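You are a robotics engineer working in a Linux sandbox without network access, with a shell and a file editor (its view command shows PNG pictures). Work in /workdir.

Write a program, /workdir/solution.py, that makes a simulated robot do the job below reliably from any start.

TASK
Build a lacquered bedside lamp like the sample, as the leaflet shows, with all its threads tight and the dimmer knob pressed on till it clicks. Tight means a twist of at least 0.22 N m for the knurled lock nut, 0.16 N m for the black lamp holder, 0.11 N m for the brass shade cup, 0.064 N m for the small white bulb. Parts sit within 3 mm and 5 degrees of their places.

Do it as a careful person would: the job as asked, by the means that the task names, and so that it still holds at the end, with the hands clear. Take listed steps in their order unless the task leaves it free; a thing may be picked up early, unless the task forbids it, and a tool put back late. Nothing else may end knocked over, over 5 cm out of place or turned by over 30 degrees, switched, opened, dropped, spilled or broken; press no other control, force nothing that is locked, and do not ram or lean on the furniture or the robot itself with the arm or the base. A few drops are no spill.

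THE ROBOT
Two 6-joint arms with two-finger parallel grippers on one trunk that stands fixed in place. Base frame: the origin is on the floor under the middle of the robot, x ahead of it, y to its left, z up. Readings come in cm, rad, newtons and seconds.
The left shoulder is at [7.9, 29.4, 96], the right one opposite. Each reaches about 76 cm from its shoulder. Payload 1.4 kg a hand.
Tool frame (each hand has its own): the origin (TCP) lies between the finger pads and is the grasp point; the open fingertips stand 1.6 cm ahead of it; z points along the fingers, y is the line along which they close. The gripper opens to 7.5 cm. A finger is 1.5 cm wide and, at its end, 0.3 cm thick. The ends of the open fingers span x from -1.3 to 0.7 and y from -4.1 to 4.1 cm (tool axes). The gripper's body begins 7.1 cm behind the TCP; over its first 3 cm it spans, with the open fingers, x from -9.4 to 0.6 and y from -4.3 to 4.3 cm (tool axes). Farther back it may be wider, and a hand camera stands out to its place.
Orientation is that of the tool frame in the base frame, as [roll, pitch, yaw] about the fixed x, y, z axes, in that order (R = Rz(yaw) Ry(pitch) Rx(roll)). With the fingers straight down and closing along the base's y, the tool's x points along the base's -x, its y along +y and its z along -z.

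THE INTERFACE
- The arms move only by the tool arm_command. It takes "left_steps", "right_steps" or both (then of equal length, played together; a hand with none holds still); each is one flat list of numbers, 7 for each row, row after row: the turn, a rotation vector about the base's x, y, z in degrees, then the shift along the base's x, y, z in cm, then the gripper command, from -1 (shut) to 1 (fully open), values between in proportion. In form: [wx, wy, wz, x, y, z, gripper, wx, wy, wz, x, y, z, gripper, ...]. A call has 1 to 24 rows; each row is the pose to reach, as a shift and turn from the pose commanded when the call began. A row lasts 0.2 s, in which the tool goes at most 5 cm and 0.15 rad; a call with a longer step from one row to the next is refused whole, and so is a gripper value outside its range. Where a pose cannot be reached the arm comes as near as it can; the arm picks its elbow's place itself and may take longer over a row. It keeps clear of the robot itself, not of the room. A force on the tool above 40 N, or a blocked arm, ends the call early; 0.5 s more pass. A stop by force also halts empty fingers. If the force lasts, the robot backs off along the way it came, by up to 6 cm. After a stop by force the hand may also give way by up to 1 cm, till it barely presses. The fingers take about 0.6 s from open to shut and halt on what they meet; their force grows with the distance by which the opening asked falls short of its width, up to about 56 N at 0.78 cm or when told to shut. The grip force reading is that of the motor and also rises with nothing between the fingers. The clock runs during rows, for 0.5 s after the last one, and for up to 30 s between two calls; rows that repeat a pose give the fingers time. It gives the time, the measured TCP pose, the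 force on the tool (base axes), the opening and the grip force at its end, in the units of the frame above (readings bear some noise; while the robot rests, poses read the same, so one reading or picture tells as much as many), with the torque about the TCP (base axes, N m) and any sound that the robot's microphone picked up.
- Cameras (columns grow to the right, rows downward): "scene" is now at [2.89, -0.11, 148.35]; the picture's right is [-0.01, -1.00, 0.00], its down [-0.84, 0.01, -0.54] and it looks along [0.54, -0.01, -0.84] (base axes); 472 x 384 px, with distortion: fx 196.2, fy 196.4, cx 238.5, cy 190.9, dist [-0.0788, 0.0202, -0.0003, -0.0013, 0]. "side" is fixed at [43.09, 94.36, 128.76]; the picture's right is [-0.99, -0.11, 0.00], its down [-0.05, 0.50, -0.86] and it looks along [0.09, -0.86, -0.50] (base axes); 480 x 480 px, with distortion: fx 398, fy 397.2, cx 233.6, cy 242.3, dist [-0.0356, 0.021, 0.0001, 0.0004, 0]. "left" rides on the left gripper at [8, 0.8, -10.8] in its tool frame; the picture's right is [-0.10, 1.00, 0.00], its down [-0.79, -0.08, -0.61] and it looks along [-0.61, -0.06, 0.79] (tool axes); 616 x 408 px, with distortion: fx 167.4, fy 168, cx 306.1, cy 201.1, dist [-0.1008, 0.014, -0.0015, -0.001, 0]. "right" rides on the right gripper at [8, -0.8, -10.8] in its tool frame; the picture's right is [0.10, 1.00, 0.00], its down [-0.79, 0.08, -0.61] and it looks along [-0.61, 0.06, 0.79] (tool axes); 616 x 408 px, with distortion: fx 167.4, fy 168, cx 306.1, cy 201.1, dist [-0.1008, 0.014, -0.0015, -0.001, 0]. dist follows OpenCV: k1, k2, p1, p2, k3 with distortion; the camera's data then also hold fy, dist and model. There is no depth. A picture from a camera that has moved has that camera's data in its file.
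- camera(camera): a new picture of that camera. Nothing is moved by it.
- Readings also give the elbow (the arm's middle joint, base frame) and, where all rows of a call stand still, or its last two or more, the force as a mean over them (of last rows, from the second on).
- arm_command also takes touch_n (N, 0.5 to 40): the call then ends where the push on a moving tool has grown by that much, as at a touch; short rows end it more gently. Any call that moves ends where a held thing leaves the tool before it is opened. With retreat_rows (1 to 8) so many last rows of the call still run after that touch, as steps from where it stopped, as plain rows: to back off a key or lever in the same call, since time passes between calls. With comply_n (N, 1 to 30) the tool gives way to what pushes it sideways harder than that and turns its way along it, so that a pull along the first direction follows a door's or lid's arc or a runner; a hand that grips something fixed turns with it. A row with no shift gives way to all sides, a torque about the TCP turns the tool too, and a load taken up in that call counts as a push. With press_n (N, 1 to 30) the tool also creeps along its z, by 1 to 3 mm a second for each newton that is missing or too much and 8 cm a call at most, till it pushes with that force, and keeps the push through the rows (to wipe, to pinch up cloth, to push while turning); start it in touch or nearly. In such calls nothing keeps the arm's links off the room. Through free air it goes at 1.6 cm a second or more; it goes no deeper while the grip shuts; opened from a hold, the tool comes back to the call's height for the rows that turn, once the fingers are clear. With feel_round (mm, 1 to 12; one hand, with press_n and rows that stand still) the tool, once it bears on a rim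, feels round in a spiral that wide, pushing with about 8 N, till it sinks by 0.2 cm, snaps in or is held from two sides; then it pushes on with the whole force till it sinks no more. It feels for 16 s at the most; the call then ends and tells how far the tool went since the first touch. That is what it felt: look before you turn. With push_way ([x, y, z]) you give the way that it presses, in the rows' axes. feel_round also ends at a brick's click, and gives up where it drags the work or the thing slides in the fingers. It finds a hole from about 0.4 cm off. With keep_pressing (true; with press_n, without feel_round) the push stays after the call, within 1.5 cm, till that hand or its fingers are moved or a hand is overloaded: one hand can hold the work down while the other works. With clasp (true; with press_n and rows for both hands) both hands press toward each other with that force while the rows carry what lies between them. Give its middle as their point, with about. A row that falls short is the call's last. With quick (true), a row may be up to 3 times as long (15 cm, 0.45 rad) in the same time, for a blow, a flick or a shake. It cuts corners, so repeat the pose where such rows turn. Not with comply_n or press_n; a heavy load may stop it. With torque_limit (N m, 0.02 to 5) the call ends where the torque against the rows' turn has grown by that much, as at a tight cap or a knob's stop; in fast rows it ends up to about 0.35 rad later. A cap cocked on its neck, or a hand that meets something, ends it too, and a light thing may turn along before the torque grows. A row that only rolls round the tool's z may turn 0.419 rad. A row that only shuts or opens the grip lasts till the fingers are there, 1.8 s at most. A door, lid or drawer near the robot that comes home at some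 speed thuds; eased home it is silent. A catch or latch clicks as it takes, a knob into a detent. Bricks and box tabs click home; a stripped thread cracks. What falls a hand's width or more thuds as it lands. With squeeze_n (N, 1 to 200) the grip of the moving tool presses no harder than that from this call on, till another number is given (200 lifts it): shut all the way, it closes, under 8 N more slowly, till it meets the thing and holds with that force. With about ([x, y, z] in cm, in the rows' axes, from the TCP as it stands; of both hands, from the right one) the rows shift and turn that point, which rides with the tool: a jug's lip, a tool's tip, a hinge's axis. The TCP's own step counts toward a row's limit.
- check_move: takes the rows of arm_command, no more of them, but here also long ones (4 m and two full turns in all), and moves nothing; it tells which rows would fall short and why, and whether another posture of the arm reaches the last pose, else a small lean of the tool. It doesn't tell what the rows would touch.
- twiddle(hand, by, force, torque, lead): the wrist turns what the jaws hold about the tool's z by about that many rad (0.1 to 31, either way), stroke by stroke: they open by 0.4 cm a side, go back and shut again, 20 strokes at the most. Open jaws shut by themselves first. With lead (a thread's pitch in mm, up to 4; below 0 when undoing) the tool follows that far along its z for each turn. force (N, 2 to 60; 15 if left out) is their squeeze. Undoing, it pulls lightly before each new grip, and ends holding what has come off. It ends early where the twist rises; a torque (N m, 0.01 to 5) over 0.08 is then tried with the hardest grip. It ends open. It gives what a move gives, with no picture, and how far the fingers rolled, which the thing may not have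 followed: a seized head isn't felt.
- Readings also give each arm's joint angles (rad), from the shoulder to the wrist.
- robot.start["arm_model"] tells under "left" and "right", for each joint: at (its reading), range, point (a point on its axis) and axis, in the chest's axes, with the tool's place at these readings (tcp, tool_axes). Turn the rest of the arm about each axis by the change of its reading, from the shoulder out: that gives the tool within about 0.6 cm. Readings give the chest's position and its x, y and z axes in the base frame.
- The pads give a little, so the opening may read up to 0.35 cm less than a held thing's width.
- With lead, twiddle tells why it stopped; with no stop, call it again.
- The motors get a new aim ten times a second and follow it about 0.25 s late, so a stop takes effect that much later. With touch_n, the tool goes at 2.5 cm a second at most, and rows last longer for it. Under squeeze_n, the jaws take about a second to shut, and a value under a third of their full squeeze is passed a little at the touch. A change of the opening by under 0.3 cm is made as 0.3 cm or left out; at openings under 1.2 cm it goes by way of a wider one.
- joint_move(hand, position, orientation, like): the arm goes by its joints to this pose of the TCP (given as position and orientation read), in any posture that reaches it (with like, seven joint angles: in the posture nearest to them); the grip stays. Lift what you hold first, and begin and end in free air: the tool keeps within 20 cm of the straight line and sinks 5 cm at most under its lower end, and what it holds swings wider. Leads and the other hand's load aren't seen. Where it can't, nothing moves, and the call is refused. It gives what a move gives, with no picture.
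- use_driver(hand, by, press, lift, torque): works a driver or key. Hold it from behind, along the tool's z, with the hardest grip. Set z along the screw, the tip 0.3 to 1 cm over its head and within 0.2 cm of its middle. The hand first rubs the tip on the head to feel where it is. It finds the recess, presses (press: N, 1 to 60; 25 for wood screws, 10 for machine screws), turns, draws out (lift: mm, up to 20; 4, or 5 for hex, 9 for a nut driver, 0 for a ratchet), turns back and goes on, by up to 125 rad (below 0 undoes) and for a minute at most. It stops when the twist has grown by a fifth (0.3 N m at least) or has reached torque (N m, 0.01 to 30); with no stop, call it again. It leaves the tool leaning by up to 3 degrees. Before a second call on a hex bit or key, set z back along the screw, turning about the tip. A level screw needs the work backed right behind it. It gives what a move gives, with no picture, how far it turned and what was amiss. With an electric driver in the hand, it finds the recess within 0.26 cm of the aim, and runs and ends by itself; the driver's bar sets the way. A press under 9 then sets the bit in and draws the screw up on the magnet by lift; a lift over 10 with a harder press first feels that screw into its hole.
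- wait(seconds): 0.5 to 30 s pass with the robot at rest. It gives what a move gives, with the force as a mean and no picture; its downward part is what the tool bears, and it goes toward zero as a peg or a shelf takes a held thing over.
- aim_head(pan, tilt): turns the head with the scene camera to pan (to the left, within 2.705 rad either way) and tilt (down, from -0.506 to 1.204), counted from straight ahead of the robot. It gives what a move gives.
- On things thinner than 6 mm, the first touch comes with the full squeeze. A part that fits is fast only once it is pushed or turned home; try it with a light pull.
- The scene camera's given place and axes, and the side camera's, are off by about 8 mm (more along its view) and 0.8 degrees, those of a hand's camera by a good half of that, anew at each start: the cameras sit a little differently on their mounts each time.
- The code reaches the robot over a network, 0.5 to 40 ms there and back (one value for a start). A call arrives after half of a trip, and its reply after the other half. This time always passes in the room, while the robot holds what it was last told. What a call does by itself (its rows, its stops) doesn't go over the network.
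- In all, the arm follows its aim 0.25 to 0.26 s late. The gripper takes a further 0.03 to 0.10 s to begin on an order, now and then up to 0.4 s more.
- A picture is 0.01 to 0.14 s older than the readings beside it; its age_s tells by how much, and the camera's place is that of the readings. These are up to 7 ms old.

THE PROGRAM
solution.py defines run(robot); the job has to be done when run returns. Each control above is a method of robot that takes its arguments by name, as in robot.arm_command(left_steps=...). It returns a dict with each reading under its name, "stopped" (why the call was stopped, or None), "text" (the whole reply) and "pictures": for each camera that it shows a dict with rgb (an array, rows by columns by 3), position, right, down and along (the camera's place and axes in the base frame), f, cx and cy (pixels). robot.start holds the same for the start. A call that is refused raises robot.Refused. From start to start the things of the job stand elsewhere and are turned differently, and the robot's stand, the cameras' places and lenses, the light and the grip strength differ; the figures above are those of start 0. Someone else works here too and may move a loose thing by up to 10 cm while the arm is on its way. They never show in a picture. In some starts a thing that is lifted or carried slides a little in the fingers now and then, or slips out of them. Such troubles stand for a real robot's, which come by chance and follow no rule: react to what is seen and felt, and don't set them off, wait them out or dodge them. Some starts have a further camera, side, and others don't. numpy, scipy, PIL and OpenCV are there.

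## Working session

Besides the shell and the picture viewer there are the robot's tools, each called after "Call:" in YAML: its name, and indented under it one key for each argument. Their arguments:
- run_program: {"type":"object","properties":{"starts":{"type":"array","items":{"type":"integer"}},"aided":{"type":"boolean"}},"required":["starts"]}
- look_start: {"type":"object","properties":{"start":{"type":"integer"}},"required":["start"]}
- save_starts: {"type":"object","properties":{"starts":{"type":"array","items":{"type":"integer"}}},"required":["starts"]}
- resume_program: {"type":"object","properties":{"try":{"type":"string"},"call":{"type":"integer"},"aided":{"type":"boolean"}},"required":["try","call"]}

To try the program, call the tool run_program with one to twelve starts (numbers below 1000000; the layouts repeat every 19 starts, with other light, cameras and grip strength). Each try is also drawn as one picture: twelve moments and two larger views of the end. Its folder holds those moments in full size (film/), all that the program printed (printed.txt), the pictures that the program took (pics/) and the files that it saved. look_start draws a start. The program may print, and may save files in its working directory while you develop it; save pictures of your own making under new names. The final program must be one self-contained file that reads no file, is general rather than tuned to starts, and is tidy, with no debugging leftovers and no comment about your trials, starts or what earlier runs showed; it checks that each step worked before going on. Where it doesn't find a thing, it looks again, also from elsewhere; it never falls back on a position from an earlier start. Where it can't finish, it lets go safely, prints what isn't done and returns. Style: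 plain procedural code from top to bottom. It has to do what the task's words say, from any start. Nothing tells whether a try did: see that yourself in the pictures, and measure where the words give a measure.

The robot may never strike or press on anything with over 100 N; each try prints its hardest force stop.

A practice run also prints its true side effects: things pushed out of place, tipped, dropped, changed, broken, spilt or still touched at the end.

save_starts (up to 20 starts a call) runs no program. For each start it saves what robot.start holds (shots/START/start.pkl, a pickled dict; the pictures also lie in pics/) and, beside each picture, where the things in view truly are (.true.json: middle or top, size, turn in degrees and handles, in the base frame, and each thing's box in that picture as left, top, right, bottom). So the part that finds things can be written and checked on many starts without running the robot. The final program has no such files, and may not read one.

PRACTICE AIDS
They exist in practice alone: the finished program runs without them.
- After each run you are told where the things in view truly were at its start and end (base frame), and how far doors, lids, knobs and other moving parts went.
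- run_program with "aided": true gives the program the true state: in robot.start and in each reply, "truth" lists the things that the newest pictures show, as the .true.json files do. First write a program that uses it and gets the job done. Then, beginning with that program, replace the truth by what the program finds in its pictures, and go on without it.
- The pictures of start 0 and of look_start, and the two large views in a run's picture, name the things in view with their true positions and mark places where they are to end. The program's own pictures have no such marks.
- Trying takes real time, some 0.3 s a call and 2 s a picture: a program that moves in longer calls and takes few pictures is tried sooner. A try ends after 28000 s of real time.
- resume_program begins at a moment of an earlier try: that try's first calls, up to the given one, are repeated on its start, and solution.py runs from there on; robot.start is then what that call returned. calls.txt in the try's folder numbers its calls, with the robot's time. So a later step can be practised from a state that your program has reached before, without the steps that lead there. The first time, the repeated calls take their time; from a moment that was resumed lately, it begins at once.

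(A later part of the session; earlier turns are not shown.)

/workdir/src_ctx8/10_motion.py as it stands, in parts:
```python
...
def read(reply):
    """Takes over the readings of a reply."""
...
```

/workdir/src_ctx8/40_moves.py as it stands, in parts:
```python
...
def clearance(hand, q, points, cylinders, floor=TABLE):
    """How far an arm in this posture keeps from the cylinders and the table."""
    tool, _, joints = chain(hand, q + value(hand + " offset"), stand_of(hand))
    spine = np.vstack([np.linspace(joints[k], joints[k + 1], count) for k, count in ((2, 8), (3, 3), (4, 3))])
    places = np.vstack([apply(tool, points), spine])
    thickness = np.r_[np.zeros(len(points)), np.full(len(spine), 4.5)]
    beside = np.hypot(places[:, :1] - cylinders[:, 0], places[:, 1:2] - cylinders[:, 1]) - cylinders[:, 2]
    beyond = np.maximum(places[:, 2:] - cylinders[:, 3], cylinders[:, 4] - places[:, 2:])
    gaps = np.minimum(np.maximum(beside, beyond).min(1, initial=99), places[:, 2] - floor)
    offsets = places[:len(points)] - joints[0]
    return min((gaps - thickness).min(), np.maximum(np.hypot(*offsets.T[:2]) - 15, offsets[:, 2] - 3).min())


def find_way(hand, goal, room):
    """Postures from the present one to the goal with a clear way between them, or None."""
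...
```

```bash
cd /workdir && cat src/60_build.py
```

```text
# ---------------------------------------------------------------- putting on

# For the parts that do not just slip over the rod: the height of the rim that they go over or into, and how deep they are then in.
RIMS = {"nut": (ROD_TOP, 0.35), "holder": (ROD_TOP, 0.25), "cup": (HOLDER_TOP, 0.35), "bulb": (HOLDER_TOP, 0.35),
        "shade": (21.4, 0.4), "crown": (28.2, 0.4), "knob": (3.15, 0.2)}
# For the threaded parts: their turns and pitch, the twist that makes them tight, and the squeeze for tightening them.
THREADS = {"nut": (6, 0.15, 0.22, 45), "holder": (3, 0.15, 0.16, 45), "cup": (4, 0.15, 0.11, 22), "bulb": (4, 0.2, 0.064, 22)}


def rim_of(thing):
    """The middle of the rim that a thing goes over or into."""
    if thing["kind"] == "knob":
        return pin_top()
    if thing["kind"] == "crown":
        return apply(room_pose(first("shade"))[0], (RIMS["crown"][0] - first("shade")["level"]) * UP)
    return on_lamp(RIMS.get(thing["kind"], [ROD_TOP])[0])


def seat_of(thing):
    """The frame on the lamp's base in which a thing rests; a threaded one as far down as it has been turned."""
    turns, pitch = THREADS.get(thing["kind"], (0, 0))[:2]
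    place = pose_of(first("pin"))[:2, 3] if thing["kind"] == "knob" else (0, 0)
    return frame([*place, thing["level"] + pitch * max(0, turns - thing.get("turned", 0) / 360)])


def put_on_lamp(thing):
    sigma = [0.08, 0.08, 0.1, 0.02, 0.02, 0] if thing["kind"] in ("shade", "crown") else [0.04, 0.04, 0.1, 0, 0, 0]
    put(thing, seat_of(thing), sigma, "base")


def is_seated(thing):
    if thing["on"] != "base":
        return False
    error = np.linalg.inv(seat_of(thing)) @ pose_of(thing)
    return np.linalg.norm(error[:3, 3]) < 0.7 and error[2, 2] > np.cos(0.12)


def carry_over(hand, thing):
    """Carries the held thing to a little over where it goes on."""
    thing.update(carried=True, turned=0)
    above = approach_pose(hand, thing, pose_of(thing))
    if thing["kind"] == "knob":
        travel(hand, posture_for(hand, above @ frame([0, 0, -4])))
        glide(hand, above)
    else:
        travel(hand, posture_for(hand, above))


def line_up(hand, thing, offset):
    """Brings the held thing upright to just above its rim, by the pictures of both hands."""
    base = first("base")
    for _ in range(5):
        pose, goal = room_pose(thing)[0], rim_of(thing) + 0.7 * UP
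        if np.linalg.norm(goal - pose[:3, 3]) > 0.9 or pose[2, 2] < np.cos(0.035):
            glide(hand, upright_pose(pose_of(thing), goal, hand_heading(hand)))
        watch(other(hand), rim_of(thing))
        relax(hand)
        loosen(thing["name"], [0.05, 0.03, 0.05, 0, 0.003, 0])
        loosen(base["name"], [0.03, 0.03, 0, 0, 0, 0])
        pictures = look(HANDS, [(thing, SLIDE), (base, SHIFT)])
        pose, goal = room_pose(thing)[0], rim_of(thing) + 0.7 * UP + offset
        miss = np.linalg.norm((goal - pose[:3, 3])[:2])
        log("  over", *[p["match"].get(t["name"]) for p in pictures for t in (thing, base)], value(thing["name"]), on_lamp(0)[:2], miss, pose[:2, 2])  #D
        log("   absent", [shows_colour([p], thing["kind"], room_pose(base)[0] @ seat_of(thing)) for p in pictures], level=2)  #D
        if fit_of(pictures, base) < 0.3:
            raise Trouble("the lamp is not where it was")
        if pose[2, 2] < 0:
            raise Trouble(f"the {thing['kind']} is upside down")
        if pose[2, 2] > np.cos(0.045) and settle(hand, pose_of(thing)[:3, 3], goal, 0.05, 0.35) and miss < 0.4:
            return


def set_over(hand, thing):
    """Lines the held thing up and lowers it till its foot is well under the rim; tries round about if it is held up."""
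    depth = RIMS.get(thing["kind"], (ROD_TOP, 0.33))[1]
    for attempt in range(9):
        line_up(hand, thing, 0.09 * np.sqrt(attempt) * level_way(137.5 * attempt))
        sink(hand, (room_pose(thing)[0][:3, 3] - rim_of(thing))[2] + depth + 0.5)
        for size in (0.8, 1.0, None):
            sunk = rim_of(thing) - room_pose(thing)[0][:3, 3]
            log("  sunk", sunk, (ARM[hand]["command"] - ARM[hand]["motor"])[1] * 1000, probe(thing))  #D
            if sunk[2] > depth * (1 - 0.05 * attempt) and np.hypot(*sunk[:2]) < 0.6:
                return
            if size:
                wiggle(hand, size)
        sink(hand, -0.7 - sunk[2])
    raise Trouble(f"the {thing['kind']} does not go into its place")


def lower(hand, thing, height):
    """Takes the held thing down to a height on the lamp, if it is still above that, and sets it upright again."""
    foot = room_pose(thing)[0][:3, 3]
    foot[2] = min(foot[2], on_lamp(height)[2])
    glide(hand, upright_pose(pose_of(thing), foot, hand_heading(hand)), 0.35)


def bring_to_rest(hand, thing):
    """Lowers the held thing, with next to no force, till it rests on its seat."""
    height = seat_of(thing)[2, 3]
    if room_pose(thing)[0][2, 3] > on_lamp(height + 0.5)[2]:
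        lower(hand, thing, height + 0.35)
    for _ in range(3):
        sink(hand, np.clip(room_pose(thing)[0][2, 3] - on_lamp(height - 0.4)[2], 0.3, 1.0))
        log("  rest", on_lamp(height) - room_pose(thing)[0][:3, 3], room_pose(thing)[0][:2, 2], (ARM[hand]["command"] - ARM[hand]["motor"])[1] * 1000, probe(thing))  #D
        if room_pose(thing)[0][2, 3] < on_lamp(height + 0.12)[2]:
            return


def set_on(thing):
    """Sets a part into the rim under it, or slips it down the rod as far as the hand can go."""
    hand = fetch(thing)
    carry_over(hand, thing)
    set_over(hand, thing)
    if thing["kind"] in RIMS:
        bring_to_rest(hand, thing)
    else:
        tool = tool_now(hand)
        lower(hand, thing, max(thing["level"] + 0.15, ROD_TOP + 1.5 - 7.1 / max(-tool[2, 2], 0.6), ROD_TOP + 8.5 - body_height(tool)))
    set_jaws(hand, GRIPS[thing["kind"]][0] + 1.4)
    put_on_lamp(thing)
    back_off(hand)


def check_seated(thing):
    """Looks whether a part that has been let go on the lamp is there, and the shade or the crown whether it stands straight."""
    watch(other(STATE["busy"]), rim_of(thing))
    loosen(first("base")["name"], [0.05, 0.05, 0, 0, 0, 0])
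    pictures = look(HANDS, [(thing, TOPPLE)] * (thing["kind"] in RIMS))
    shares = [shows_colour([picture], thing["kind"], room_pose(thing)[0]) for picture in pictures]
    log("  placed", thing["name"], [p["match"].get(thing["name"]) for p in pictures], shares, value(thing["name"]), on_lamp(0)[:2], true(thing["kind"].split()[-1]) if DEV.get("probe") else "")  #D
    if max(shares) < 0.3:
        lose(thing)
        raise Trouble(f"the {thing['kind']} is not to be seen on the lamp")
    if not is_seated(thing):
        raise Trouble(f"the {thing['kind']} sits crooked")


# ---------------------------------------------------------------- threads

# Parts are turned by swinging the hand round the lamp, up to 54 degrees either way. It takes hold on their flats, 36 degrees apart.
SWING, FLAT = 54, 36


def ramp(angle, pace):
    """The angles, row by row, of a turn that starts and ends gently."""
    count = int(abs(angle) / pace) + 3
    speeds = np.minimum(np.minimum(np.arange(1, count + 1) / 2, np.arange(count, 0, -1) / 3), 1)
    return angle * np.cumsum(speeds) / speeds.sum()


def turning_pose(hand, thing, angle):
    """The tool frame for turning a thing on the lamp, at an angle from the shoulder's bearing."""
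    return grip_pose(thing, 68, shoulder_bearing(hand, on_lamp(0)) + angle)


def stand_by(hand):
    """Brings a hand to where it sees the lamp's base and is out of the way of the other one's strokes."""
    heading = -75 * side_of(hand)
    travel(hand, posture_for(hand, hand_pose(on_lamp(21) - 24 * level_way(heading), 15, heading)))
    relax(hand)
    look([hand])


def follow_lamp(hand):
    """Looks with a hand that stands by whether the lamp has shifted."""
    loosen(first("base")["name"], [0.1, 0.1, 0, 0, 0, 0])
    return look([hand], [(first("base"), SHIFT)])


def swing_open(hand, thing, angles):
    """Takes the open hand round a thing on the lamp through those angles."""
    ARM[hand]["grip"] = grip_for(GRIPS[thing["kind"]][0] + 2)
    trace(hand, [frame(STATE["miss"]) @ turning_pose(hand, thing, angle) for angle in angles])


def swing_back(hand, thing, angle):
    """Swings the open hand to where a stroke begins, and learns by how much it misses that place."""
    now = hand_heading(hand) - shoulder_bearing(hand, on_lamp(0))
    swing_open(hand, thing, now + ramp(angle - now, 7.8))
    STATE["miss"] = np.clip(STATE["miss"] + 0.6 * (turning_pose(hand, thing, angle) - tool_now(hand))[:3, 3], -0.4, 0.4)
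    picture, = follow_lamp(other(hand))
    log("    lamp", picture["match"].get(first("base")["name"]), on_lamp(0)[:2], STATE["miss"], level=2)  #D


def turn_by(hand, start, angles):
    """Turns the shut hand clockwise from a frame, about the lamp's axis, which then lies just between the jaws."""
    axis = apply(start, apply(np.linalg.inv(start), on_lamp(0) + (start[2, 3] - TABLE) * UP) * [1, 0, 1])
    trace(hand, [turn_about(axis, -np.radians(angle) * UP) @ start for angle in angles])


def note_turn(thing, angle):
    thing["turned"] += angle
    thing["anchor"] = seat_of(thing)


def twist_on_lamp(hand):
    """The torque about the lamp's axis that the arm's motors give, joint friction included."""
    reply = STATE["reply"]
    return reply[hand + "_wrist_torque"][2] + np.cross(tool_now(hand)[:3, 3] - on_lamp(0), reply[hand + "_force"])[2] / 100


def try_pull(hand, thing, held):
    """Pulls lightly at a thing on the lamp. If it has not taken its thread, it comes away and is then held in that frame."""
    height = tool_now(hand)[2, 3]
    sink(hand, -1.7)
    log("  pulled", tool_now(hand)[2, 3] - height, probe(thing))  #D
    if tool_now(hand)[2, 3] - height > 0.6:
        put(thing, held, [0.1, 0.05, 0.1, 0.005, 0.02, 0.005], hand)
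        lift(hand, thing)
    else:
        relax(hand)


def start_thread(hand, thing):
    """Sets the held thing on its thread and gives it a first turn."""
    carry_over(hand, thing)
    set_over(hand, thing)
    bring_to_rest(hand, thing)
    stand_by(other(hand))
    held = pose_of(thing)
    put_on_lamp(thing)
    note_turn(thing, FLAT)
    turn_by(hand, raised(tool_now(hand), -0.5), ramp(FLAT, 3))
    try_pull(hand, thing, held)


def take_again(thing):
    """Takes hold of a threaded thing that is on the lamp already and pulls at it. Gives the hand."""
    hand = min(HANDS, key=lambda each: abs(shoulder_bearing(each, on_lamp(0))) + whim(15))
    STATE["busy"], ARM[hand]["grip"] = hand, grip_for(GRIPS[thing["kind"]][0] + 2)
    stand_by(other(hand))
    travel(hand, posture_for(hand, turning_pose(hand, thing, 0) @ frame([0, 0, -6])))
    follow_lamp(hand)
    glide(hand, turning_pose(hand, thing, 0))
    settle(hand, np.zeros(3), turning_pose(hand, thing, 0)[:3, 3], 0.2, 0.15)
    take_hold(hand, thing, 25)
    try_pull(hand, thing, held_frame(thing, tool_now(hand)))
    return hand


def run_down(hand, thing):
    """Screws a thing down in long strokes, with a light grip, to a little short of its seat."""
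    twists = []
    while (left := 360 * THREADS[thing["kind"]][0] - FLAT - thing["turned"]) > 10:
        begin = SWING - (SWING + thing["turned"]) % FLAT
        angle = min(left, begin + SWING)
        swing_back(hand, thing, begin)
        take_hold(hand, thing, 12)
        note_turn(thing, angle)
        turn_by(hand, tool_now(hand), ramp(angle, 7.8))
        twists.append(twist_on_lamp(hand))
        log("   stroke", STATE["reply"]["t"], thing["turned"], on_lamp(0)[:2], ARM[hand]["width"], twists[-1], np.array(STATE["reply"][hand + "_force"]), probe(thing))  #D
        if twists[-1] > np.median(twists) + 0.15:
            return


def free_twist(hand, thing):
    """The twist that the arm's own friction takes as it turns by two flats, as a polynomial of the angle turned."""
    angles, twists = np.arange(8, 2 * FLAT + 1, 8), []
    swing_back(hand, thing, FLAT)
    for angle in angles:
        swing_open(hand, thing, [FLAT - angle + 4, FLAT - angle])
        twists.append(twist_on_lamp(hand))
    log("   free", np.array(twists))  #D
    return np.polyfit(angles, twists, 2)


def tighten(hand, thing):
    """Turns a thing on in small steps till the twist is amply enough, or has been enough over a long turn."""
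    need, squeeze = THREADS[thing["kind"]][2:]
    friction, firm_turn = free_twist(hand, thing), 0
    for _ in range(10):
        swing_back(hand, thing, FLAT)
        take_hold(hand, thing, squeeze)
        start, angle, twists = tool_now(hand), 0, [0, 0]
        while angle < 2 * FLAT - 1:
            step = 8 if twists[-1] < 0.05 else 3 if twists[-1] < need + 0.03 else 1 if twists[-1] < need + 0.12 else 0.3
            step = min(step, 2 * FLAT - angle, 3 if firm_turn else 8)
            turn_by(hand, start, [angle + step / 2, angle + step])
            note_turn(thing, step)
            angle += step
            twists.append(twist_on_lamp(hand) - np.polyval(friction, angle))
            firm_turn += step * (min(twists[-2:]) > need + 0.06)
            if min(twists[-2:]) > need + 0.12 or firm_turn > 15:
                log("   tight", thing["name"], thing["turned"], angle, firm_turn, np.array(twists[2:]), probe(thing), level=0)  #D
                return
        log("   window", thing["turned"], np.array(twists[2:]), probe(thing))  #D
    raise Trouble(f"the {thing['kind']} does not get tight")


def screw_on(thing):
    hand = take_again(thing) if thing["on"] == "base" else fetch(thing)
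    for _ in range(4):
        if thing["on"] == hand:
            start_thread(hand, thing)
    if thing["on"] == hand:
        raise Trouble(f"the {thing['kind']} does not take its thread")
    STATE["miss"] = np.zeros(3)
    set_jaws(hand, GRIPS[thing["kind"]][0] + 2)
    glide(hand, turning_pose(hand, thing, hand_heading(hand) - shoulder_bearing(hand, on_lamp(0))))
    run_down(hand, thing)
    tighten(hand, thing)
    note_turn(thing, 360)
    set_jaws(hand, GRIPS[thing["kind"]][0] + 2)
    back_off(hand)
    follow_lamp(other(hand))


# ---------------------------------------------------------------- the knob

STIFFNESS = np.array([80, 80, 80, 10, 10, 10])


def look_for_pin():
    """Finds the knob's pin on the base from several sides."""
    pictures, front = [], on_lamp(2.5, np.array([-4.7, 0, 0]))
    THINGS[:] = [thing for thing in THINGS if thing["kind"] != "pin"]
    forget_wobbles()
    for hand in HANDS:
        STATE["busy"], ARM[hand]["grip"] = hand, 1.0
        for back, rise, tilt, swing in np.array([(7, 7, 35, 0), (7, 3, 42, 15)]) + whim([1, 1, 3, 15]):
            heading = shoulder_bearing(hand, front) + swing * side_of(hand)
            goal = posture_for(hand, hand_pose(front - back * level_way(heading) + rise * UP, tilt, heading))
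            if is_clear(hand, goal, 1.0):
                travel(hand, goal)
                pictures.append(photograph(hand))
    adjust(pictures)
    pose = find_pin(pictures)
    keep_pictures(pictures[-1:], pictures)  #D
    if pose is None:
        raise Trouble("the knob's pin is not to be seen")
    THINGS.append(dict(name="pin", kind="pin", level=0))
    put(first("pin"), pose, [0.05, 0.1, 0.03, 0, 0, 0], "base")


def has_clicked():
    return "snap" in STATE["heard"] or "click" in STATE["heard"]


def press_home(hand):
    """Presses down with the fingertips, harder and harder, till something clicks."""
    start = ARM[hand]["motor"]
    tool, axes, points = chain(hand, start)
    push = 0.12 * level_way(hand_heading(hand)) - UP
    per_newton = np.cross(axes, apply(tool, [0.5, 0, 1.3]) - points) @ push / 100 / STIFFNESS
    with contextlib.suppress(Trouble):
        for force in range(4, 35, 3):
            send(hand, [start + share * per_newton for share in (force - 1.5, force, force)])
            log("   press", force, STATE["reply"][hand + "_force"], apply(tool_now(hand), [0.7, 0, 1.6]) - pin_top(), ARM[hand]["width"], STATE["heard"])  #D
            if has_clicked():
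                break
        send(hand, [start + share * per_newton for share in np.linspace(force, 0, 5)])


def fit_knob(knob):
    """Sets the knob on its pin and presses it home."""
    if first("pin") is None or knob["anchor"] is None or off_axis(room_pose(knob)[0]) > 7:
        look_for_pin()
    hand = fetch(knob)
    carry_over(hand, knob)
    STATE["heard"] = ""
    set_over(hand, knob)
    bring_to_rest(hand, knob)
    put_on_lamp(knob)
    for _ in range(3):
        take_hold(hand, knob, 55)
        press_home(hand)
        set_jaws(hand, GRIPS["knob"][0] + 1.4)
        if has_clicked():
            back_off(hand)
            return
        glide(hand, raised(grip_pose(knob, 50, hand_heading(hand)), 0.3))
    lose(knob)
    raise Trouble("the knob does not click")


# ---------------------------------------------------------------- the job

def free_hand(hand):
    """Sets down what a hand holds, or else opens it and takes it a little away."""
    thing = held_thing(hand)
    if thing:
        set_jaws(hand, 0)
        if grips(hand, thing):
            lift(hand, thing)
            set_down(hand, thing)
            return
        lose(thing)
    set_jaws(hand, max(ARM[hand]["width"] + 2, 4))
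    with contextlib.suppress(Trouble):
        back_off(hand)


def recover(thing):
    """Frees the working hand and looks where everything is. A part that was lost on its way may have slid into its place."""
    free_hand(STATE["busy"])
    survey()
    if thing.get("carried") and thing["on"] == "table" and (thing["anchor"] is None or off_axis(pose_of(thing)) < 1):
        put_on_lamp(thing)


def find_everything():
    """Looks over the table till all things are found, three times at most."""
    for retries in range(3):
        STATE["retries"] = retries
        reset_belief()
        survey()
        log("missing", [thing["kind"] for thing in THINGS if thing["anchor"] is None], level=0)  #D
        if all(thing["anchor"] is not None for thing in THINGS):
            return
    if first("base")["anchor"] is None:
        raise Trouble("the lamp's base is not to be seen")


def build_in(thing):
    """Puts a part on the lamp and checks it; tries again where something goes wrong."""
    for retries in range(8):
        STATE["retries"] = retries
        try:
            if retries:
                recover(thing)
            if thing["kind"] in THREADS:
                screw_on(thing)
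            elif thing["kind"] == "knob":
                fit_knob(thing)
            else:
                if not is_seated(thing):
                    set_on(thing)
                check_seated(thing)
            return
        except Trouble as trouble:
            print(f"Trouble with the {thing['kind']}: {trouble}")
            log("TROUBLE", thing["name"], STATE["reply"]["t"], trouble, level=2)  #D
    raise Trouble(f"the {thing['kind']} could not be put on")


def run(robot):
    set_up_arms(robot)
    done = 0
    try:
        find_everything()
        for thing in THINGS[:len(PARTS)]:
            build_in(thing)
            checkpoint(thing["name"])  #D
            done += 1
        print("The lamp is built.")
    except Trouble as trouble:
        print(f"Stopped: {trouble}. Not done: {', '.join(kind for kind, _ in PARTS[done:])}.")
        with contextlib.suppress(Trouble):
            free_hand(STATE["busy"])
    for hand in HANDS:
        with contextlib.suppress(Trouble):
            park(hand)
```

```bash
cd /workdir; cat dev/dbg.py; cat dev/m5.py; cat dev/build.py
```

```text
import pickle, time, glob, os
np.set_printoptions(precision=2, suppress=True, linewidth=220)
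LOG = []
DEV = dict(calls=0, level=1, shots=0, t0=time.time(), full=open('full.txt', 'w'))
def log(*a, level=1):
    a = [tuple(round(float(y), 2) if isinstance(y, (float, np.floating)) else y for y in x) if isinstance(x, tuple) else round(float(x), 2) if isinstance(x, (float, np.floating)) else x for x in a]
    print(DEV['calls'], *a, file=DEV['full'], flush=True)
    if level <= DEV['level']: print(*a)
def wrap(robot):
    class W:
        start = robot.start
        Refused = robot.Refused
        def __getattr__(self, name):
            def f(**kw):
                r = getattr(robot, name)(**kw)
                DEV['calls'] += 1
                if r.get('truth'): DEV['truth'] = r['truth']
                LOG.append((DEV['calls'], name, kw, {k: v for k, v in r.items() if k not in ('pictures', 'text')}, {h: ARM[h]['command'] for h in ARM}))
                extra = [l for l in r['text'].split('\n') if l and not l.startswith(('left_', 'right_', 'chest', 'head', 't:', 'taken', 'stops so far', 'left joints', 'right joints'))]
                if extra: log('   >>', DEV['calls'], name, extra)
                return r
            return f
    return W()
def overlay(p, scale=2):
    im = cv2.resize((p['colours']*190).clip(0,255).astype(np.uint8), None, fx=scale, fy=scale, interpolation=cv2.INTER_CUBIC)
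    ls = [l for t in placed_things() for l in outlines(p, t['kind'], room_pose(t, p['tools'])[0])]
    if p['camera'] in HANDS: ls += [outline(p, apply(p['tools'][p['camera']][0], f)) for f in fingers(p[p['camera']]['width'])]
    for l in ls:
        if l:
            for u in l[1]: cv2.circle(im, tuple(((u+.5)*scale-.5).round().astype(int).tolist()), int(scale>2), (0,255,255), -1)
    return im[::-1, ::-1] if p['camera'] in HANDS else im
def keep_pictures(shown, pictures=None):
    pictures = pictures or shown
    for p in shown:
        cv2.imwrite(f"o{DEV['calls']:04d}{p['camera'][0]}.jpg", overlay(p)[:, :, ::-1], [cv2.IMWRITE_JPEG_QUALITY, 90])
    if DEV.get('save'):
        pickle.dump(([{k: v for k, v in p.items() if k not in ('colours', 'known', 'gaps')} for p in pictures], ARM, BELIEF, THINGS, {k: v for k, v in STATE.items() if k not in ('robot', 'sites', 'first pictures', 'fits')}), open(f"p{DEV['calls']:04d}.pkl", 'wb'))
def checkpoint(tag):
    log('== checkpoint', tag, 'call', DEV['calls'], 't', STATE['reply']['t'], 'real', round(time.time() - DEV['t0']))
    pickle.dump((ARM, BELIEF, THINGS, {k: v for k, v in STATE.items() if k not in ('robot', 'sites', 'first pictures', 'fits')}), open(f"ck{DEV['calls']}.pkl", 'wb'))
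def restore(robot, run, call):
    a, b, t, s = pickle.load(open(f'/workdir/runs/{run}/ck{call}.pkl', 'rb'))
    ARM.update(a); BELIEF.update(b); THINGS[:] = t; STATE.update(s); STATE['robot'] = robot; DEV['calls'] = call
def dump():
    pickle.dump(LOG, open('log.pkl', 'wb'))
def true(word):
    T = DEV.get('truth') or []
    T = T['things'] if isinstance(T, dict) else T
    return [{k: v for k, v in t.items() if k not in ('name', 'box', 'size')} for t in T if word in t['name']]
HALF={'nut':0.43,'holder':1.7,'cup':0.7,'bulb':2.8,'shade':3.9,'crown':1.05,'knob':0.55}
def probe(thing):
    if not DEV.get('probe') or thing['kind'] not in RIMS: return ''
    STATE['robot'].camera(camera='scene')
    return [(t['centre'], t['yaw'], t['tilt']) for t in true('amber' if thing['kind']=='shade' else thing['kind'].split()[-1])]
full_run = run
def run(robot):
    robot = wrap(robot); DEV['save'] = True; DEV['level'] = 0; DEV['probe'] = bool(robot.start.get('truth'))
    try: full_run(robot)
    finally:
        log('end', STATE['reply']['t'], 'real', round(time.time() - DEV['t0']), level=0); dump()
"""python3 dev/build.py [main.py] : dev build with that main; without: the final build"""
import sys, glob, re
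src=''.join(open(f).read() for f in sorted(glob.glob('/workdir/src/*.py')))
if len(sys.argv)>1:
    src+=open('/workdir/dev/dbg.py').read()+'\n'+open(sys.argv[1]).read()
else:
    src=''.join(l for l in src.splitlines(True) if not l.rstrip().endswith('#D'))
compile(src,'solution.py','exec')
open('/workdir/solution.py','w').write(src)
```

```bash
cd /workdir && cat dev/t_pin.py; echo ------; cat dev/off.py; echo ------; cat dev/t_crown.py; echo -----; cat dev/show.sh; ls runs | tail -30; nproc; free -g
```

```text
exec(open('/workdir/dev/off.py').read())
ims=[]
for s in (13,14,15,16,17,5):
    d=f'/workdir/runs/024_start{s}'
    ls=[l for l in open(d+'/full.txt') if l.split()[1]=='pin']
    c=int(ls[0].split()[0])
    pics=load_state(d+f'/p{c:04d}.pkl')
    pose=find_pin(pics)
    row=[]
    for p in pics:
        place_camera(p)
        P=on_lamp(2.5,np.array([-2.,0,0]))
        m=[l[0][::4] for l in outlines(p,'pin',room_pose(first('base'))[0]@pose)] if pose is not None else []
        row.append(rect(p,P,7,260,m,gain=230))
    ims+=row+[np.zeros((260,260,3),np.uint8)]*(4-len(row))
tile(ims,8)
------
"""offline harness: loads src/*.py, replays pictures of a logged run"""
import sys, glob, pickle, json, time
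sys.path.insert(0,'/workdir/dev')
for f in sorted(glob.glob('/workdir/src/*.py')): exec(compile(open(f).read(),f,'exec'),globals())
from camlib import truth
from PIL import Image
np.set_printoptions(precision=3,suppress=True,linewidth=220)
class Fake:
    pass
def survey_pictures(s):
    L=pickle.load(open(glob.glob(f'/workdir/runs/00[89]_start{s}')[0]+'/log.pkl','rb'))
    r=Fake(); r.start=L['start']; ARM.clear(); THINGS.clear(); STATE.clear(); STATE['calibrated']=False
    set_up_arms(r); reset_belief(); pics=[]
    for name,kw,rep in L['log']:
        if name=='camera': pics.append(develop(rep['pictures'][kw['camera']],kw['camera']))
        else: read(rep)
    return pics
def tile(ims,cols,out='/workdir/v/m.png'):
    h=max(i.shape[0] for i in ims);w=max(i.shape[1] for i in ims)
    W=np.zeros((h*((len(ims)+cols-1)//cols),w*cols,3),np.uint8)
    for k,i in enumerate(ims): W[k//cols*h:k//cols*h+i.shape[0],k%cols*w:k%cols*w+i.shape[1]]=i
    Image.fromarray(W).save(out)
COL=dict(red=(255,0,0),yellow=(255,255,0),green=(0,255,0),blue=(0,0,255),black=(255,0,255),white=(0,255,255))
def kind_of(n):
    for k in KINDS:
        if k in n and not (k=='shade' and 'amber' not in n): return k
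def check(s):
    P=[];Q=[];bad=[]
    for T in truth(s):
        k=kind_of(T['name']);c=np.array(T['centre'][:2])
        cand=[apply(pose_of(t),[0,0,2.8*(k=='bulb')])[:2] for t in placed_things() if t['kind']==k]
        d=[np.linalg.norm(p-c) for p in cand]
        if not d or min(d)>3: bad.append(k);continue
        P.append(cand[np.argmin(d)]);Q.append(c)
    P=np.array(P);Q=np.array(Q);A=np.c_[np.tile(np.eye(2),(len(P),1)),((P-P.mean(0))[:,::-1]*[-1,1]).ravel(),(P-P.mean(0)).ravel()]
    x=np.linalg.lstsq(A,(Q-P).ravel(),rcond=None)[0];e=(Q-P).ravel()-A@x
    return bad+[t['kind'] for t in THINGS if t['anchor'] is None],x,np.abs(e).max().round(2),e.std().round(3)
def draw(p,scale=1):
    im=cv2.resize((p['colours']*190).clip(0,255).astype(np.uint8),None,fx=scale,fy=scale,interpolation=cv2.INTER_CUBIC)
    ls=[l for t in placed_things() for l in outlines(p,t['kind'],room_pose(t,p["tools"])[0])]
    if p['camera'] in HANDS: ls+=[outline(p,apply(p['tools'][p['camera']][0],f)) for f in fingers(p[p['camera']]['width'])]
    for l in ls:
        if l:
            for u in l[1]: cv2.circle(im,tuple(((u+.5)*scale-.5).round().astype(int).tolist()),int(scale>2),(0,255,255),-1)
    return im[::-1,::-1] if p['camera'] in HANDS else im
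def load_state(f):
    """loads pNNNN.pkl: returns pictures, restores the state"""
    pics,a,b,t,s=pickle.load(open(f,'rb'))
    ARM.clear();ARM.update(a);BELIEF.update(b);THINGS[:]=t;STATE.update(s)
    for p in pics: p['colours']=p['rgb'].astype(np.float32)/ARM.get(p['camera'],STATE)['white']
    return pics
def rect(p,P,half=2.5,n=300,marks=(),gain=190,grid=False):
    """upright view of the plane through P facing the camera; marks: list of 3D point arrays"""
    C=p['pose'][:3,3];d=P-C;D=np.linalg.norm(d);d=d/D
    r=np.cross(d,[0,0,1]);r/=np.linalg.norm(r);u=np.cross(d,r)
    g=np.linspace(-half,half,n);X,Y=np.meshgrid(g,g)
    uv=project(p,P+X[...,None]*r+Y[...,None]*u).astype(np.float32)
    im=(cv2.remap(p['colours'],uv[...,0],uv[...,1],cv2.INTER_CUBIC)*gain).clip(0,255).astype(np.uint8)
    for M in marks:
        M=np.atleast_2d(M);V=(M-C)*(D/((M-C)@d))[:,None]+C-P
        for x,y in zip(V@r,V@u): cv2.circle(im,(int(round((x/half+1)*(n-1)/2)),int(round((y/half+1)*(n-1)/2))),1,(0,255,255),-1)
    return im
def marks_of(p,t):
    return [l[0] for l in outlines(p,t['kind'],room_pose(t,p['tools'])[0]) if l]
def log(*a,level=1): print(*a)
------
exec(open('/workdir/dev/off.py').read())
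import re
ims=[]
for s in (13,14,15,16,17,18,5):
    d=f'/workdir/runs/024_start{s}'
    ls=[l for l in open(d+'/full.txt') if 'placed crown' in l]
    for l in ls[:3]:
        c=int(l.split()[0])
        fs=sorted(glob.glob(d+'/p*.pkl')); f=[x for x in fs if int(x[-8:-4])<=c][-1]
        pics=load_state(f)
        t=first('crown'); put_on_lamp(t)
        adjust(pics)
        print(s,c,end=' ')
        r=follow_up(pics,t,TOPPLE)
        print('     ',fit_of(pics,t),[round(shows_colour([p],'crown',room_pose(t)[0]),2) for p in pics], l[l.find("[{"):][:100])
-----
#!/bin/bash
# show.sh RUN [from] [to]
grep -v "settle\|via\|  watch\|\['stops so far: [0-9]*'\]$" /workdir/runs/$1/full.txt | awk -v a=${2:-0} -v b=${3:-99999} '$1>=a && $1<=b' | sed 's/np.float64//g; s/\(\.[0-9][0-9]\)[0-9]\{3,\}/\1/g' | cut -c1-${W:-200}
018_start0
019_start0
020_start0
021_start0
022_start0
022_start10
022_start2
022_start3
022_start6
022_start7
023_start0
023_start11
023_start13
023_start2
023_start3
023_start5
023_start6
023_start8
024_start0
024_start13
024_start14
024_start15
024_start16
024_start17
024_start18
024_start5
025_start0
025_start1
025_start2
025_start3
2
               total        used        free      shared  buff/cache   available
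Mem:               3           0           3           0           0           3
Swap:              0           0           0
```

```bash
cd /workdir && rm -rf src_ctx9 && cp -r src src_ctx9 && python3 - <<'E'
import re
def sub(f,a,b,n=1):
    s=open(f).read(); assert s.count(a)>=1,(f,a); 
    assert n!=1 or s.count(a)==1,(f,a,s.count(a))
    open(f,'w').write(s.replace(a,b))
sub('src/60_build.py','"cup": (4, 0.15, 0.11, 22), "bulb": (4, 0.2, 0.064, 22)','"cup": (3, 0.2, 0.11, 22), "bulb": (3, 0.267, 0.064, 22)')
sub('src/40_moves.py','''    offsets = places[:len(points)] - joints[0]
    return min((gaps - thickness).min(), np.maximum(np.hypot(*offsets.T[:2]) - 15, offsets[:, 2] - 3).min())
''','''    offsets = places[:len(points)] - joints[0]
    from_shoulder = np.maximum(np.hypot(*offsets.T[:2]) - 15, offsets[:, 2] - 5)
    from_trunk = (places[:len(points), ::2] - [17.5, 88]).max(1)
    return min((gaps - thickness).min(), from_shoulder.min(), from_trunk.min())
''')
sub('src/40_moves.py','"""How far an arm in this posture keeps from the cylinders and the table."""','"""How far an arm in this posture keeps from the cylinders, the table and the robot\'s own body."""')
E
cat dev/t_body2.py; cat dev/t_plan.py; cat dev/t_mask.py
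```

```text
exec(open('/workdir/dev/off.py').read())
rows=pickle.load(open('/workdir/dev/q025.pkl','rb'))
STATE['calibrated']=False
cur=None; A=[];Bd=[]
for r in rows:
    s,tag,hand,why,P,q,qs,J=r
    if s!=cur:
        a,_=pickle.load(open(f'/workdir/runs/025_start{s}/q.pkl','rb')); ARM.clear();ARM.update(a); reset_belief(); cur=s; pts=hand_points('left',7.5)
    if q is None or why is None: continue
    if 'body' in why:
        h=apply(P,pts); spine=np.vstack([np.linspace(J[k],J[k+1],c) for k,c in ((2,8),(3,3),(4,3))])
        o=h-J[0]
        box=lambda p:np.maximum(p[:,0]-17,p[:,2]-88).min()
        Bd.append((box(h),box(spine)-4.5,np.maximum(np.hypot(*o.T[:2])-15,o[:,2]-3).min(),*P[:3,3],np.degrees(np.arccos(-P[2,2])),s))
    elif 'other' in why:
        for h in HANDS: ARM[h]['motor']=qs[h]
        g1=arms_gap(hand,q); ARM[hand]['motor']=q; g2=arms_gap(other(hand),qs[other(hand)])
        A.append((g1,g2))
Bd=np.array(Bd);A=np.array(A)
pc=[0,5,25,50,75,95,99,100]
print('old',np.percentile(Bd[:,2],pc))
print('hand',np.percentile(Bd[:,[0,2]].min(1),pc))
g=Bd[:,:3].min(1);print('all',np.percentile(g,pc)); print(Bd[np.argsort(-g)[:15]])
print('arm',np.percentile(A[:,0],pc),np.percentile(A.min(1),pc))
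for s in range(4): print(s,np.percentile(g[Bd[:,-1]==s],pc))
import sys; sys.path.insert(0,'/workdir/dev')
from off import *
import off
off.log=lambda *a,**k: None
def load(s):
    a,b,t,st=pickle.load(open(f'/workdir/dev/st{s}.pkl' if isinstance(s,int) else s,'rb')); ARM.clear();ARM.update(a);BELIEF.update(b);THINGS[:]=t;STATE.update(st)
def desc(t,g): return f"{g[0][0]}{g[1]}/{wrapped(g[2]-shoulder_bearing(g[0],waist_of(t))):.0f}{'n' if g[3]<GRIPS[t['kind']][0]+1.5 else ''}"
def sim_fetch(t):
    out=''
    for _ in range(7):
        g=plan_grip(t)
        if g: return out+desc(t,g)+(f"({STATE['cost']:.1f})" if STATE['cost']>2.5 else ''),g
        g=plan_shift(t)
        try: sh,g=(t,g) if g else in_the_way(t)
        except Trouble as e: return out+f'NONE{waist_of(t)[:2].round()}',None
        out+=f"[SHIFT {sh['kind']} {desc(sh,g)} {waist_of(sh)[:2].round()}"
        held=held_frame(sh,grip_pose(sh,g[1],g[2])); tool=plan_setting(sh,g[0],held)
        if tool is None: return out+'NOSPOT',None
        pose=tool@held; out+=f"->{pose[:3,3].round(1)} z{pose[2,2]:.2f}]"
        if sh['kind']=='bulb': put(sh,lying_bulb(apply(pose,3.6*UP),np.radians(heading_of(-pose[:3,2]))),[0]*6)
        else: put(sh,frame([*pose[:2,3],TABLE]),[0]*6)
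    return out+'LOOP',None
def strokes(t,hand):
    qs=[posture_for(hand,turning_pose(hand,t,a)) for a in (54,27,0,-27,-54)]
    if any(q is None for q in qs): return ' UNREACH'
    o=other(hand); heading=-75*side_of(o); g=posture_for(o,hand_pose(on_lamp(21)-24*level_way(heading),15,heading))
    if g is None: return ' NOSTAND'
    gap=min(clearance(hand,q,hand_points(hand,7.5),arm_cylinders(o,g),0) for q in qs)
    c1=clearance(o,g,hand_points(o,7.5),obstacles())
    c2=min(clearance(hand,q,hand_points(hand,7.5),obstacles([u['name'] for u in THINGS if u['on']=='base']+[first('base')['name']])) for q in qs)
    el=min(q[2] for q in qs)
    return f" !gap{gap:.1f},{c1:.1f},{c2:.1f},el{el:.2f}" if min(gap,c1,c2)<3 or el<0.6 else ''
if __name__=='__main__':
  for s in sys.argv[1:]:
    load(int(s) if s.isdigit() else s); out=[]; t0=time.time(); slow=0
    for t in THINGS[:17]:
        k=t['kind']
        if k=='knob':
            THINGS.append(dict(name='pin',kind='pin',level=0)); put(first('pin'),frame([-4.7,0,2.5]),[0]*6,'base')
        if t['anchor'] is None: out.append(k+' MISSING'); continue
        t1=time.time(); d,g=sim_fetch(t); slow=max(slow,time.time()-t1)
        if k=='knob' and g:
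            held=held_frame(t,grip_pose(t,g[1],g[2])); a=approach_pose(g[0],t,held)
            d+=' c%.1f'%clearance(g[0],posture_for(g[0],raised(a,-1.5)),np.vstack([spread(p,2) for p in BODY]),obstacles([t['name']]))
        t['turned']=0; put_on_lamp(t)
        if k in THREADS:
            d+=''.join(h[0]+strokes(t,h) for h in HANDS if strokes(t,h)); t['turned']=9999; put_on_lamp(t)
        out.append(k[:4]+':'+d)
        if g: STATE['busy']=g[0]
    print(s,on_lamp(0)[:2].round(),*out,round(time.time()-t0),round(slow),flush=True)
exec(open('/workdir/dev/off.py').read())
pics=load_state(sys.argv[1]); ims=[]
for p in pics:
    place_camera(p)
    im=draw(p,1).copy(); f=p['free'][::-1,::-1] if p['camera'] in HANDS else p['free']
    e=cv2.Canny(f*255,50,150)>0; im[e]=(255,0,0)
    ims.append(im)
tile(ims,2)
```

```bash
cd /workdir && for s in 14 15 16 5; do echo == $s; grep -n "TROUBLE\| pin \|pick knob" runs/024_start$s/full.txt | cut -c1-220 | tail -22; done
```

```text
== 14
848:1468 TROUBLE crown 15 2491.7 the crown sits crooked
1008:1659 TROUBLE crown 15 2724.8 the crown does not go into its place
1058:1745 TROUBLE crown 15 2858.6 the crown sits crooked
1067:1783   pin 0.3 [-4.7   0.21  2.5 ]
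1068:1783   pick knob 16 right 50 -48.0 3.7 1.2 [ 24.55 -10.41  74.  ] [0. 0. 1.]
1071:1785 TROUBLE knob 16 2929.3 the right arm fell short of its place
1079:1827   pin 0.1 [-4.67 -0.53  2.5 ]
1080:1827 TROUBLE knob 16 3015.3 the knob's pin is not to be seen
1085:1867   pin 0.13 [-4.39  1.68  2.5 ]
1086:1867 TROUBLE knob 16 3097.9 the knob's pin is not to be seen
1092:1903   pin 0.02 [-3.9  -2.63  2.5 ]
1093:1903 TROUBLE knob 16 3177.5 the knob's pin is not to be seen
1097:1934   pin 0.31 [-4.7  -0.16  2.5 ]
1098:1934   pick knob 16 right 50 -48.0 3.7 0.75 [ 24.57 -10.45  74.  ] [0. 0. 1.]
1101:1936 TROUBLE knob 16 3235.3 the right arm fell short of its place
1108:1977   pin 0.16 [-4.68  0.41  2.5 ]
1109:1977   pick knob 16 right 50 -60.0 3.7 1.37 [ 24.59 -10.44  74.  ] [0. 0. 1.]
1112:1979 TROUBLE knob 16 3318.3 the right arm fell short of its place
1118:2017   pin 0.13 [-4.21  2.1   2.5 ]
1119:2017 TROUBLE knob 16 3392.4 the knob's pin is not to be seen
1125:2054   pin 0.02 [-2.96 -3.65  2.5 ]
1126:2054 TROUBLE knob 16 3478.0 the knob's pin is not to be seen
== 15
126:152 TROUBLE vase 4 258.1 the vase is not where it was
730:1086 TROUBLE crown 15 1813.5 the crown sits crooked
737:1132   pin 0.13 [-2.7   3.85  2.5 ]
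738:1132 TROUBLE knob 16 1894.2 the knob's pin is not to be seen
741:1173   pin 0.13 [-2.7   3.85  2.5 ]
742:1173 TROUBLE knob 16 1968.6 the knob's pin is not to be seen
746:1216   pin 0.19 [-2.7   3.85  2.5 ]
747:1216 TROUBLE knob 16 2048.7 no hand can take the knob
752:1259   pin 0.21 [-2.7   3.85  2.5 ]
753:1259 TROUBLE knob 16 2132.4 no hand can take the knob
759:1301   pin 0.13 [-2.7   3.85  2.5 ]
760:1301 TROUBLE knob 16 2212.0 the knob's pin is not to be seen
763:1342   pin 0.18 [-2.7   3.85  2.5 ]
764:1342 TROUBLE knob 16 2286.3 no hand can take the knob
770:1386   pin 0.19 [-2.7   3.85  2.5 ]
771:1386 TROUBLE knob 16 2370.6 no hand can take the knob
774:1429   pin 0.17 [-2.99  3.63  2.5 ]
775:1429 TROUBLE knob 16 2453.3 no hand can take the knob
== 16
810:1162 TROUBLE crown 15 1885.1 the crown sits crooked
988:1365 TROUBLE crown 15 2155.3 the crown does not go into its place
1043:1462   pin 0.18 [-3.32  3.32  2.5 ]
1044:1462   pick knob 16 right 50 -0.0 3.7 0.0 [ 64.88 -21.31  74.  ] [ 0. -0.  1.]
1062:1483 TROUBLE knob 16 2369.2 the left arm finds no clear way
1072:1532   pin 0.26 [-3.35  3.29  2.5 ]
1073:1532   pick knob 16 right 50 -0.0 3.7 0.21 [ 45.03 -14.9   74.  ] [-0. -0.  1.]
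1087:1547 TROUBLE knob 16 2495.3 the left arm finds no clear way
1098:1597   pin 0.15 [-3.32  3.32  2.5 ]
1099:1597   pick knob 16 right 50 0.0 3.7 -0.1 [ 45.06 -21.02  74.  ] [-0.  0.  1.]
1112:1611 TROUBLE knob 16 2619.7 the left arm finds no clear way
1122:1659   pin 0.27 [-3.38  3.26  2.5 ]
1123:1659   pick knob 16 right 50 -12.0 3.7 -0.29 [ 41.95 -17.96  74.  ] [-0.  0.  1.]
1136:1673 TROUBLE knob 16 2740.4 the left arm finds no clear way
1147:1724   pin 0.28 [-3.21  3.44  2.5 ]
1148:1724   pick knob 16 right 50 0.0 3.7 -0.57 [ 41.9  -17.97  74.  ] [-0. -0.  1.]
1161:1738 TROUBLE knob 16 2870.5 the left arm finds no clear way
1173:1787   pin 0.2 [-3.29  3.35  2.5 ]
1174:1787   pick knob 16 right 50 0.0 3.7 0.08 [ 42.   -17.87  74.  ] [-0. -0.  1.]
1189:1803 TROUBLE knob 16 3009.4 the left arm fell short of its place
1191:1804 TROUBLE knob 16 3010.2 the right arm fell short of its place
1193:1806 TROUBLE knob 16 3012.1 the right arm fell short of its place
== 5
863:1171 TROUBLE crown 15 1882.6 the crown sits crooked
868:1209 TROUBLE crown 15 1950.9 the crown is not to be seen on the lamp
876:1249 TROUBLE crown 15 2024.0 the crown is not to be seen on the lamp
881:1288 TROUBLE crown 15 2093.0 the crown is not to be seen on the lamp
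887:1325 TROUBLE crown 15 2156.1 the crown is not to be seen on the lamp
896:1373   pin 0.19 [-4.07  2.35  2.5 ]
897:1373   pick knob 16 right 50 -12.0 3.7 0.3 [ 54.52 -35.2   74.  ] [-0. -0.  1.]
912:1389 TROUBLE knob 16 2279.1 the left arm fell short of its place
914:1390 TROUBLE knob 16 2279.9 the right arm fell short of its place
916:1392 TROUBLE knob 16 2281.8 the right arm fell short of its place
918:1394 TROUBLE knob 16 2283.7 the right arm fell short of its place
920:1396 TROUBLE knob 16 2285.7 the right arm fell short of its place
922:1398 TROUBLE knob 16 2287.6 the right arm fell short of its place
924:1400 TROUBLE knob 16 2289.5 the right arm fell short of its place
926:1402 TROUBLE knob 16 2291.5 the right arm fell short of its place
```

```bash
cd /workdir && python3 dev/t_pin.py
```

```text
  pin 0.19556817 [-3.437  3.205  2.5  ]
  pin 0.31468737 [-4.696  0.205  2.5  ]
  pin 0.1336001 [-2.696  3.85   2.5  ]
  pin 0.17485783 [-3.323  3.323  2.5  ]
  pin 0.13647805 [-4.417  1.607  2.5  ]
  pin 0.18639629 [-4.07  2.35  2.5 ]
```

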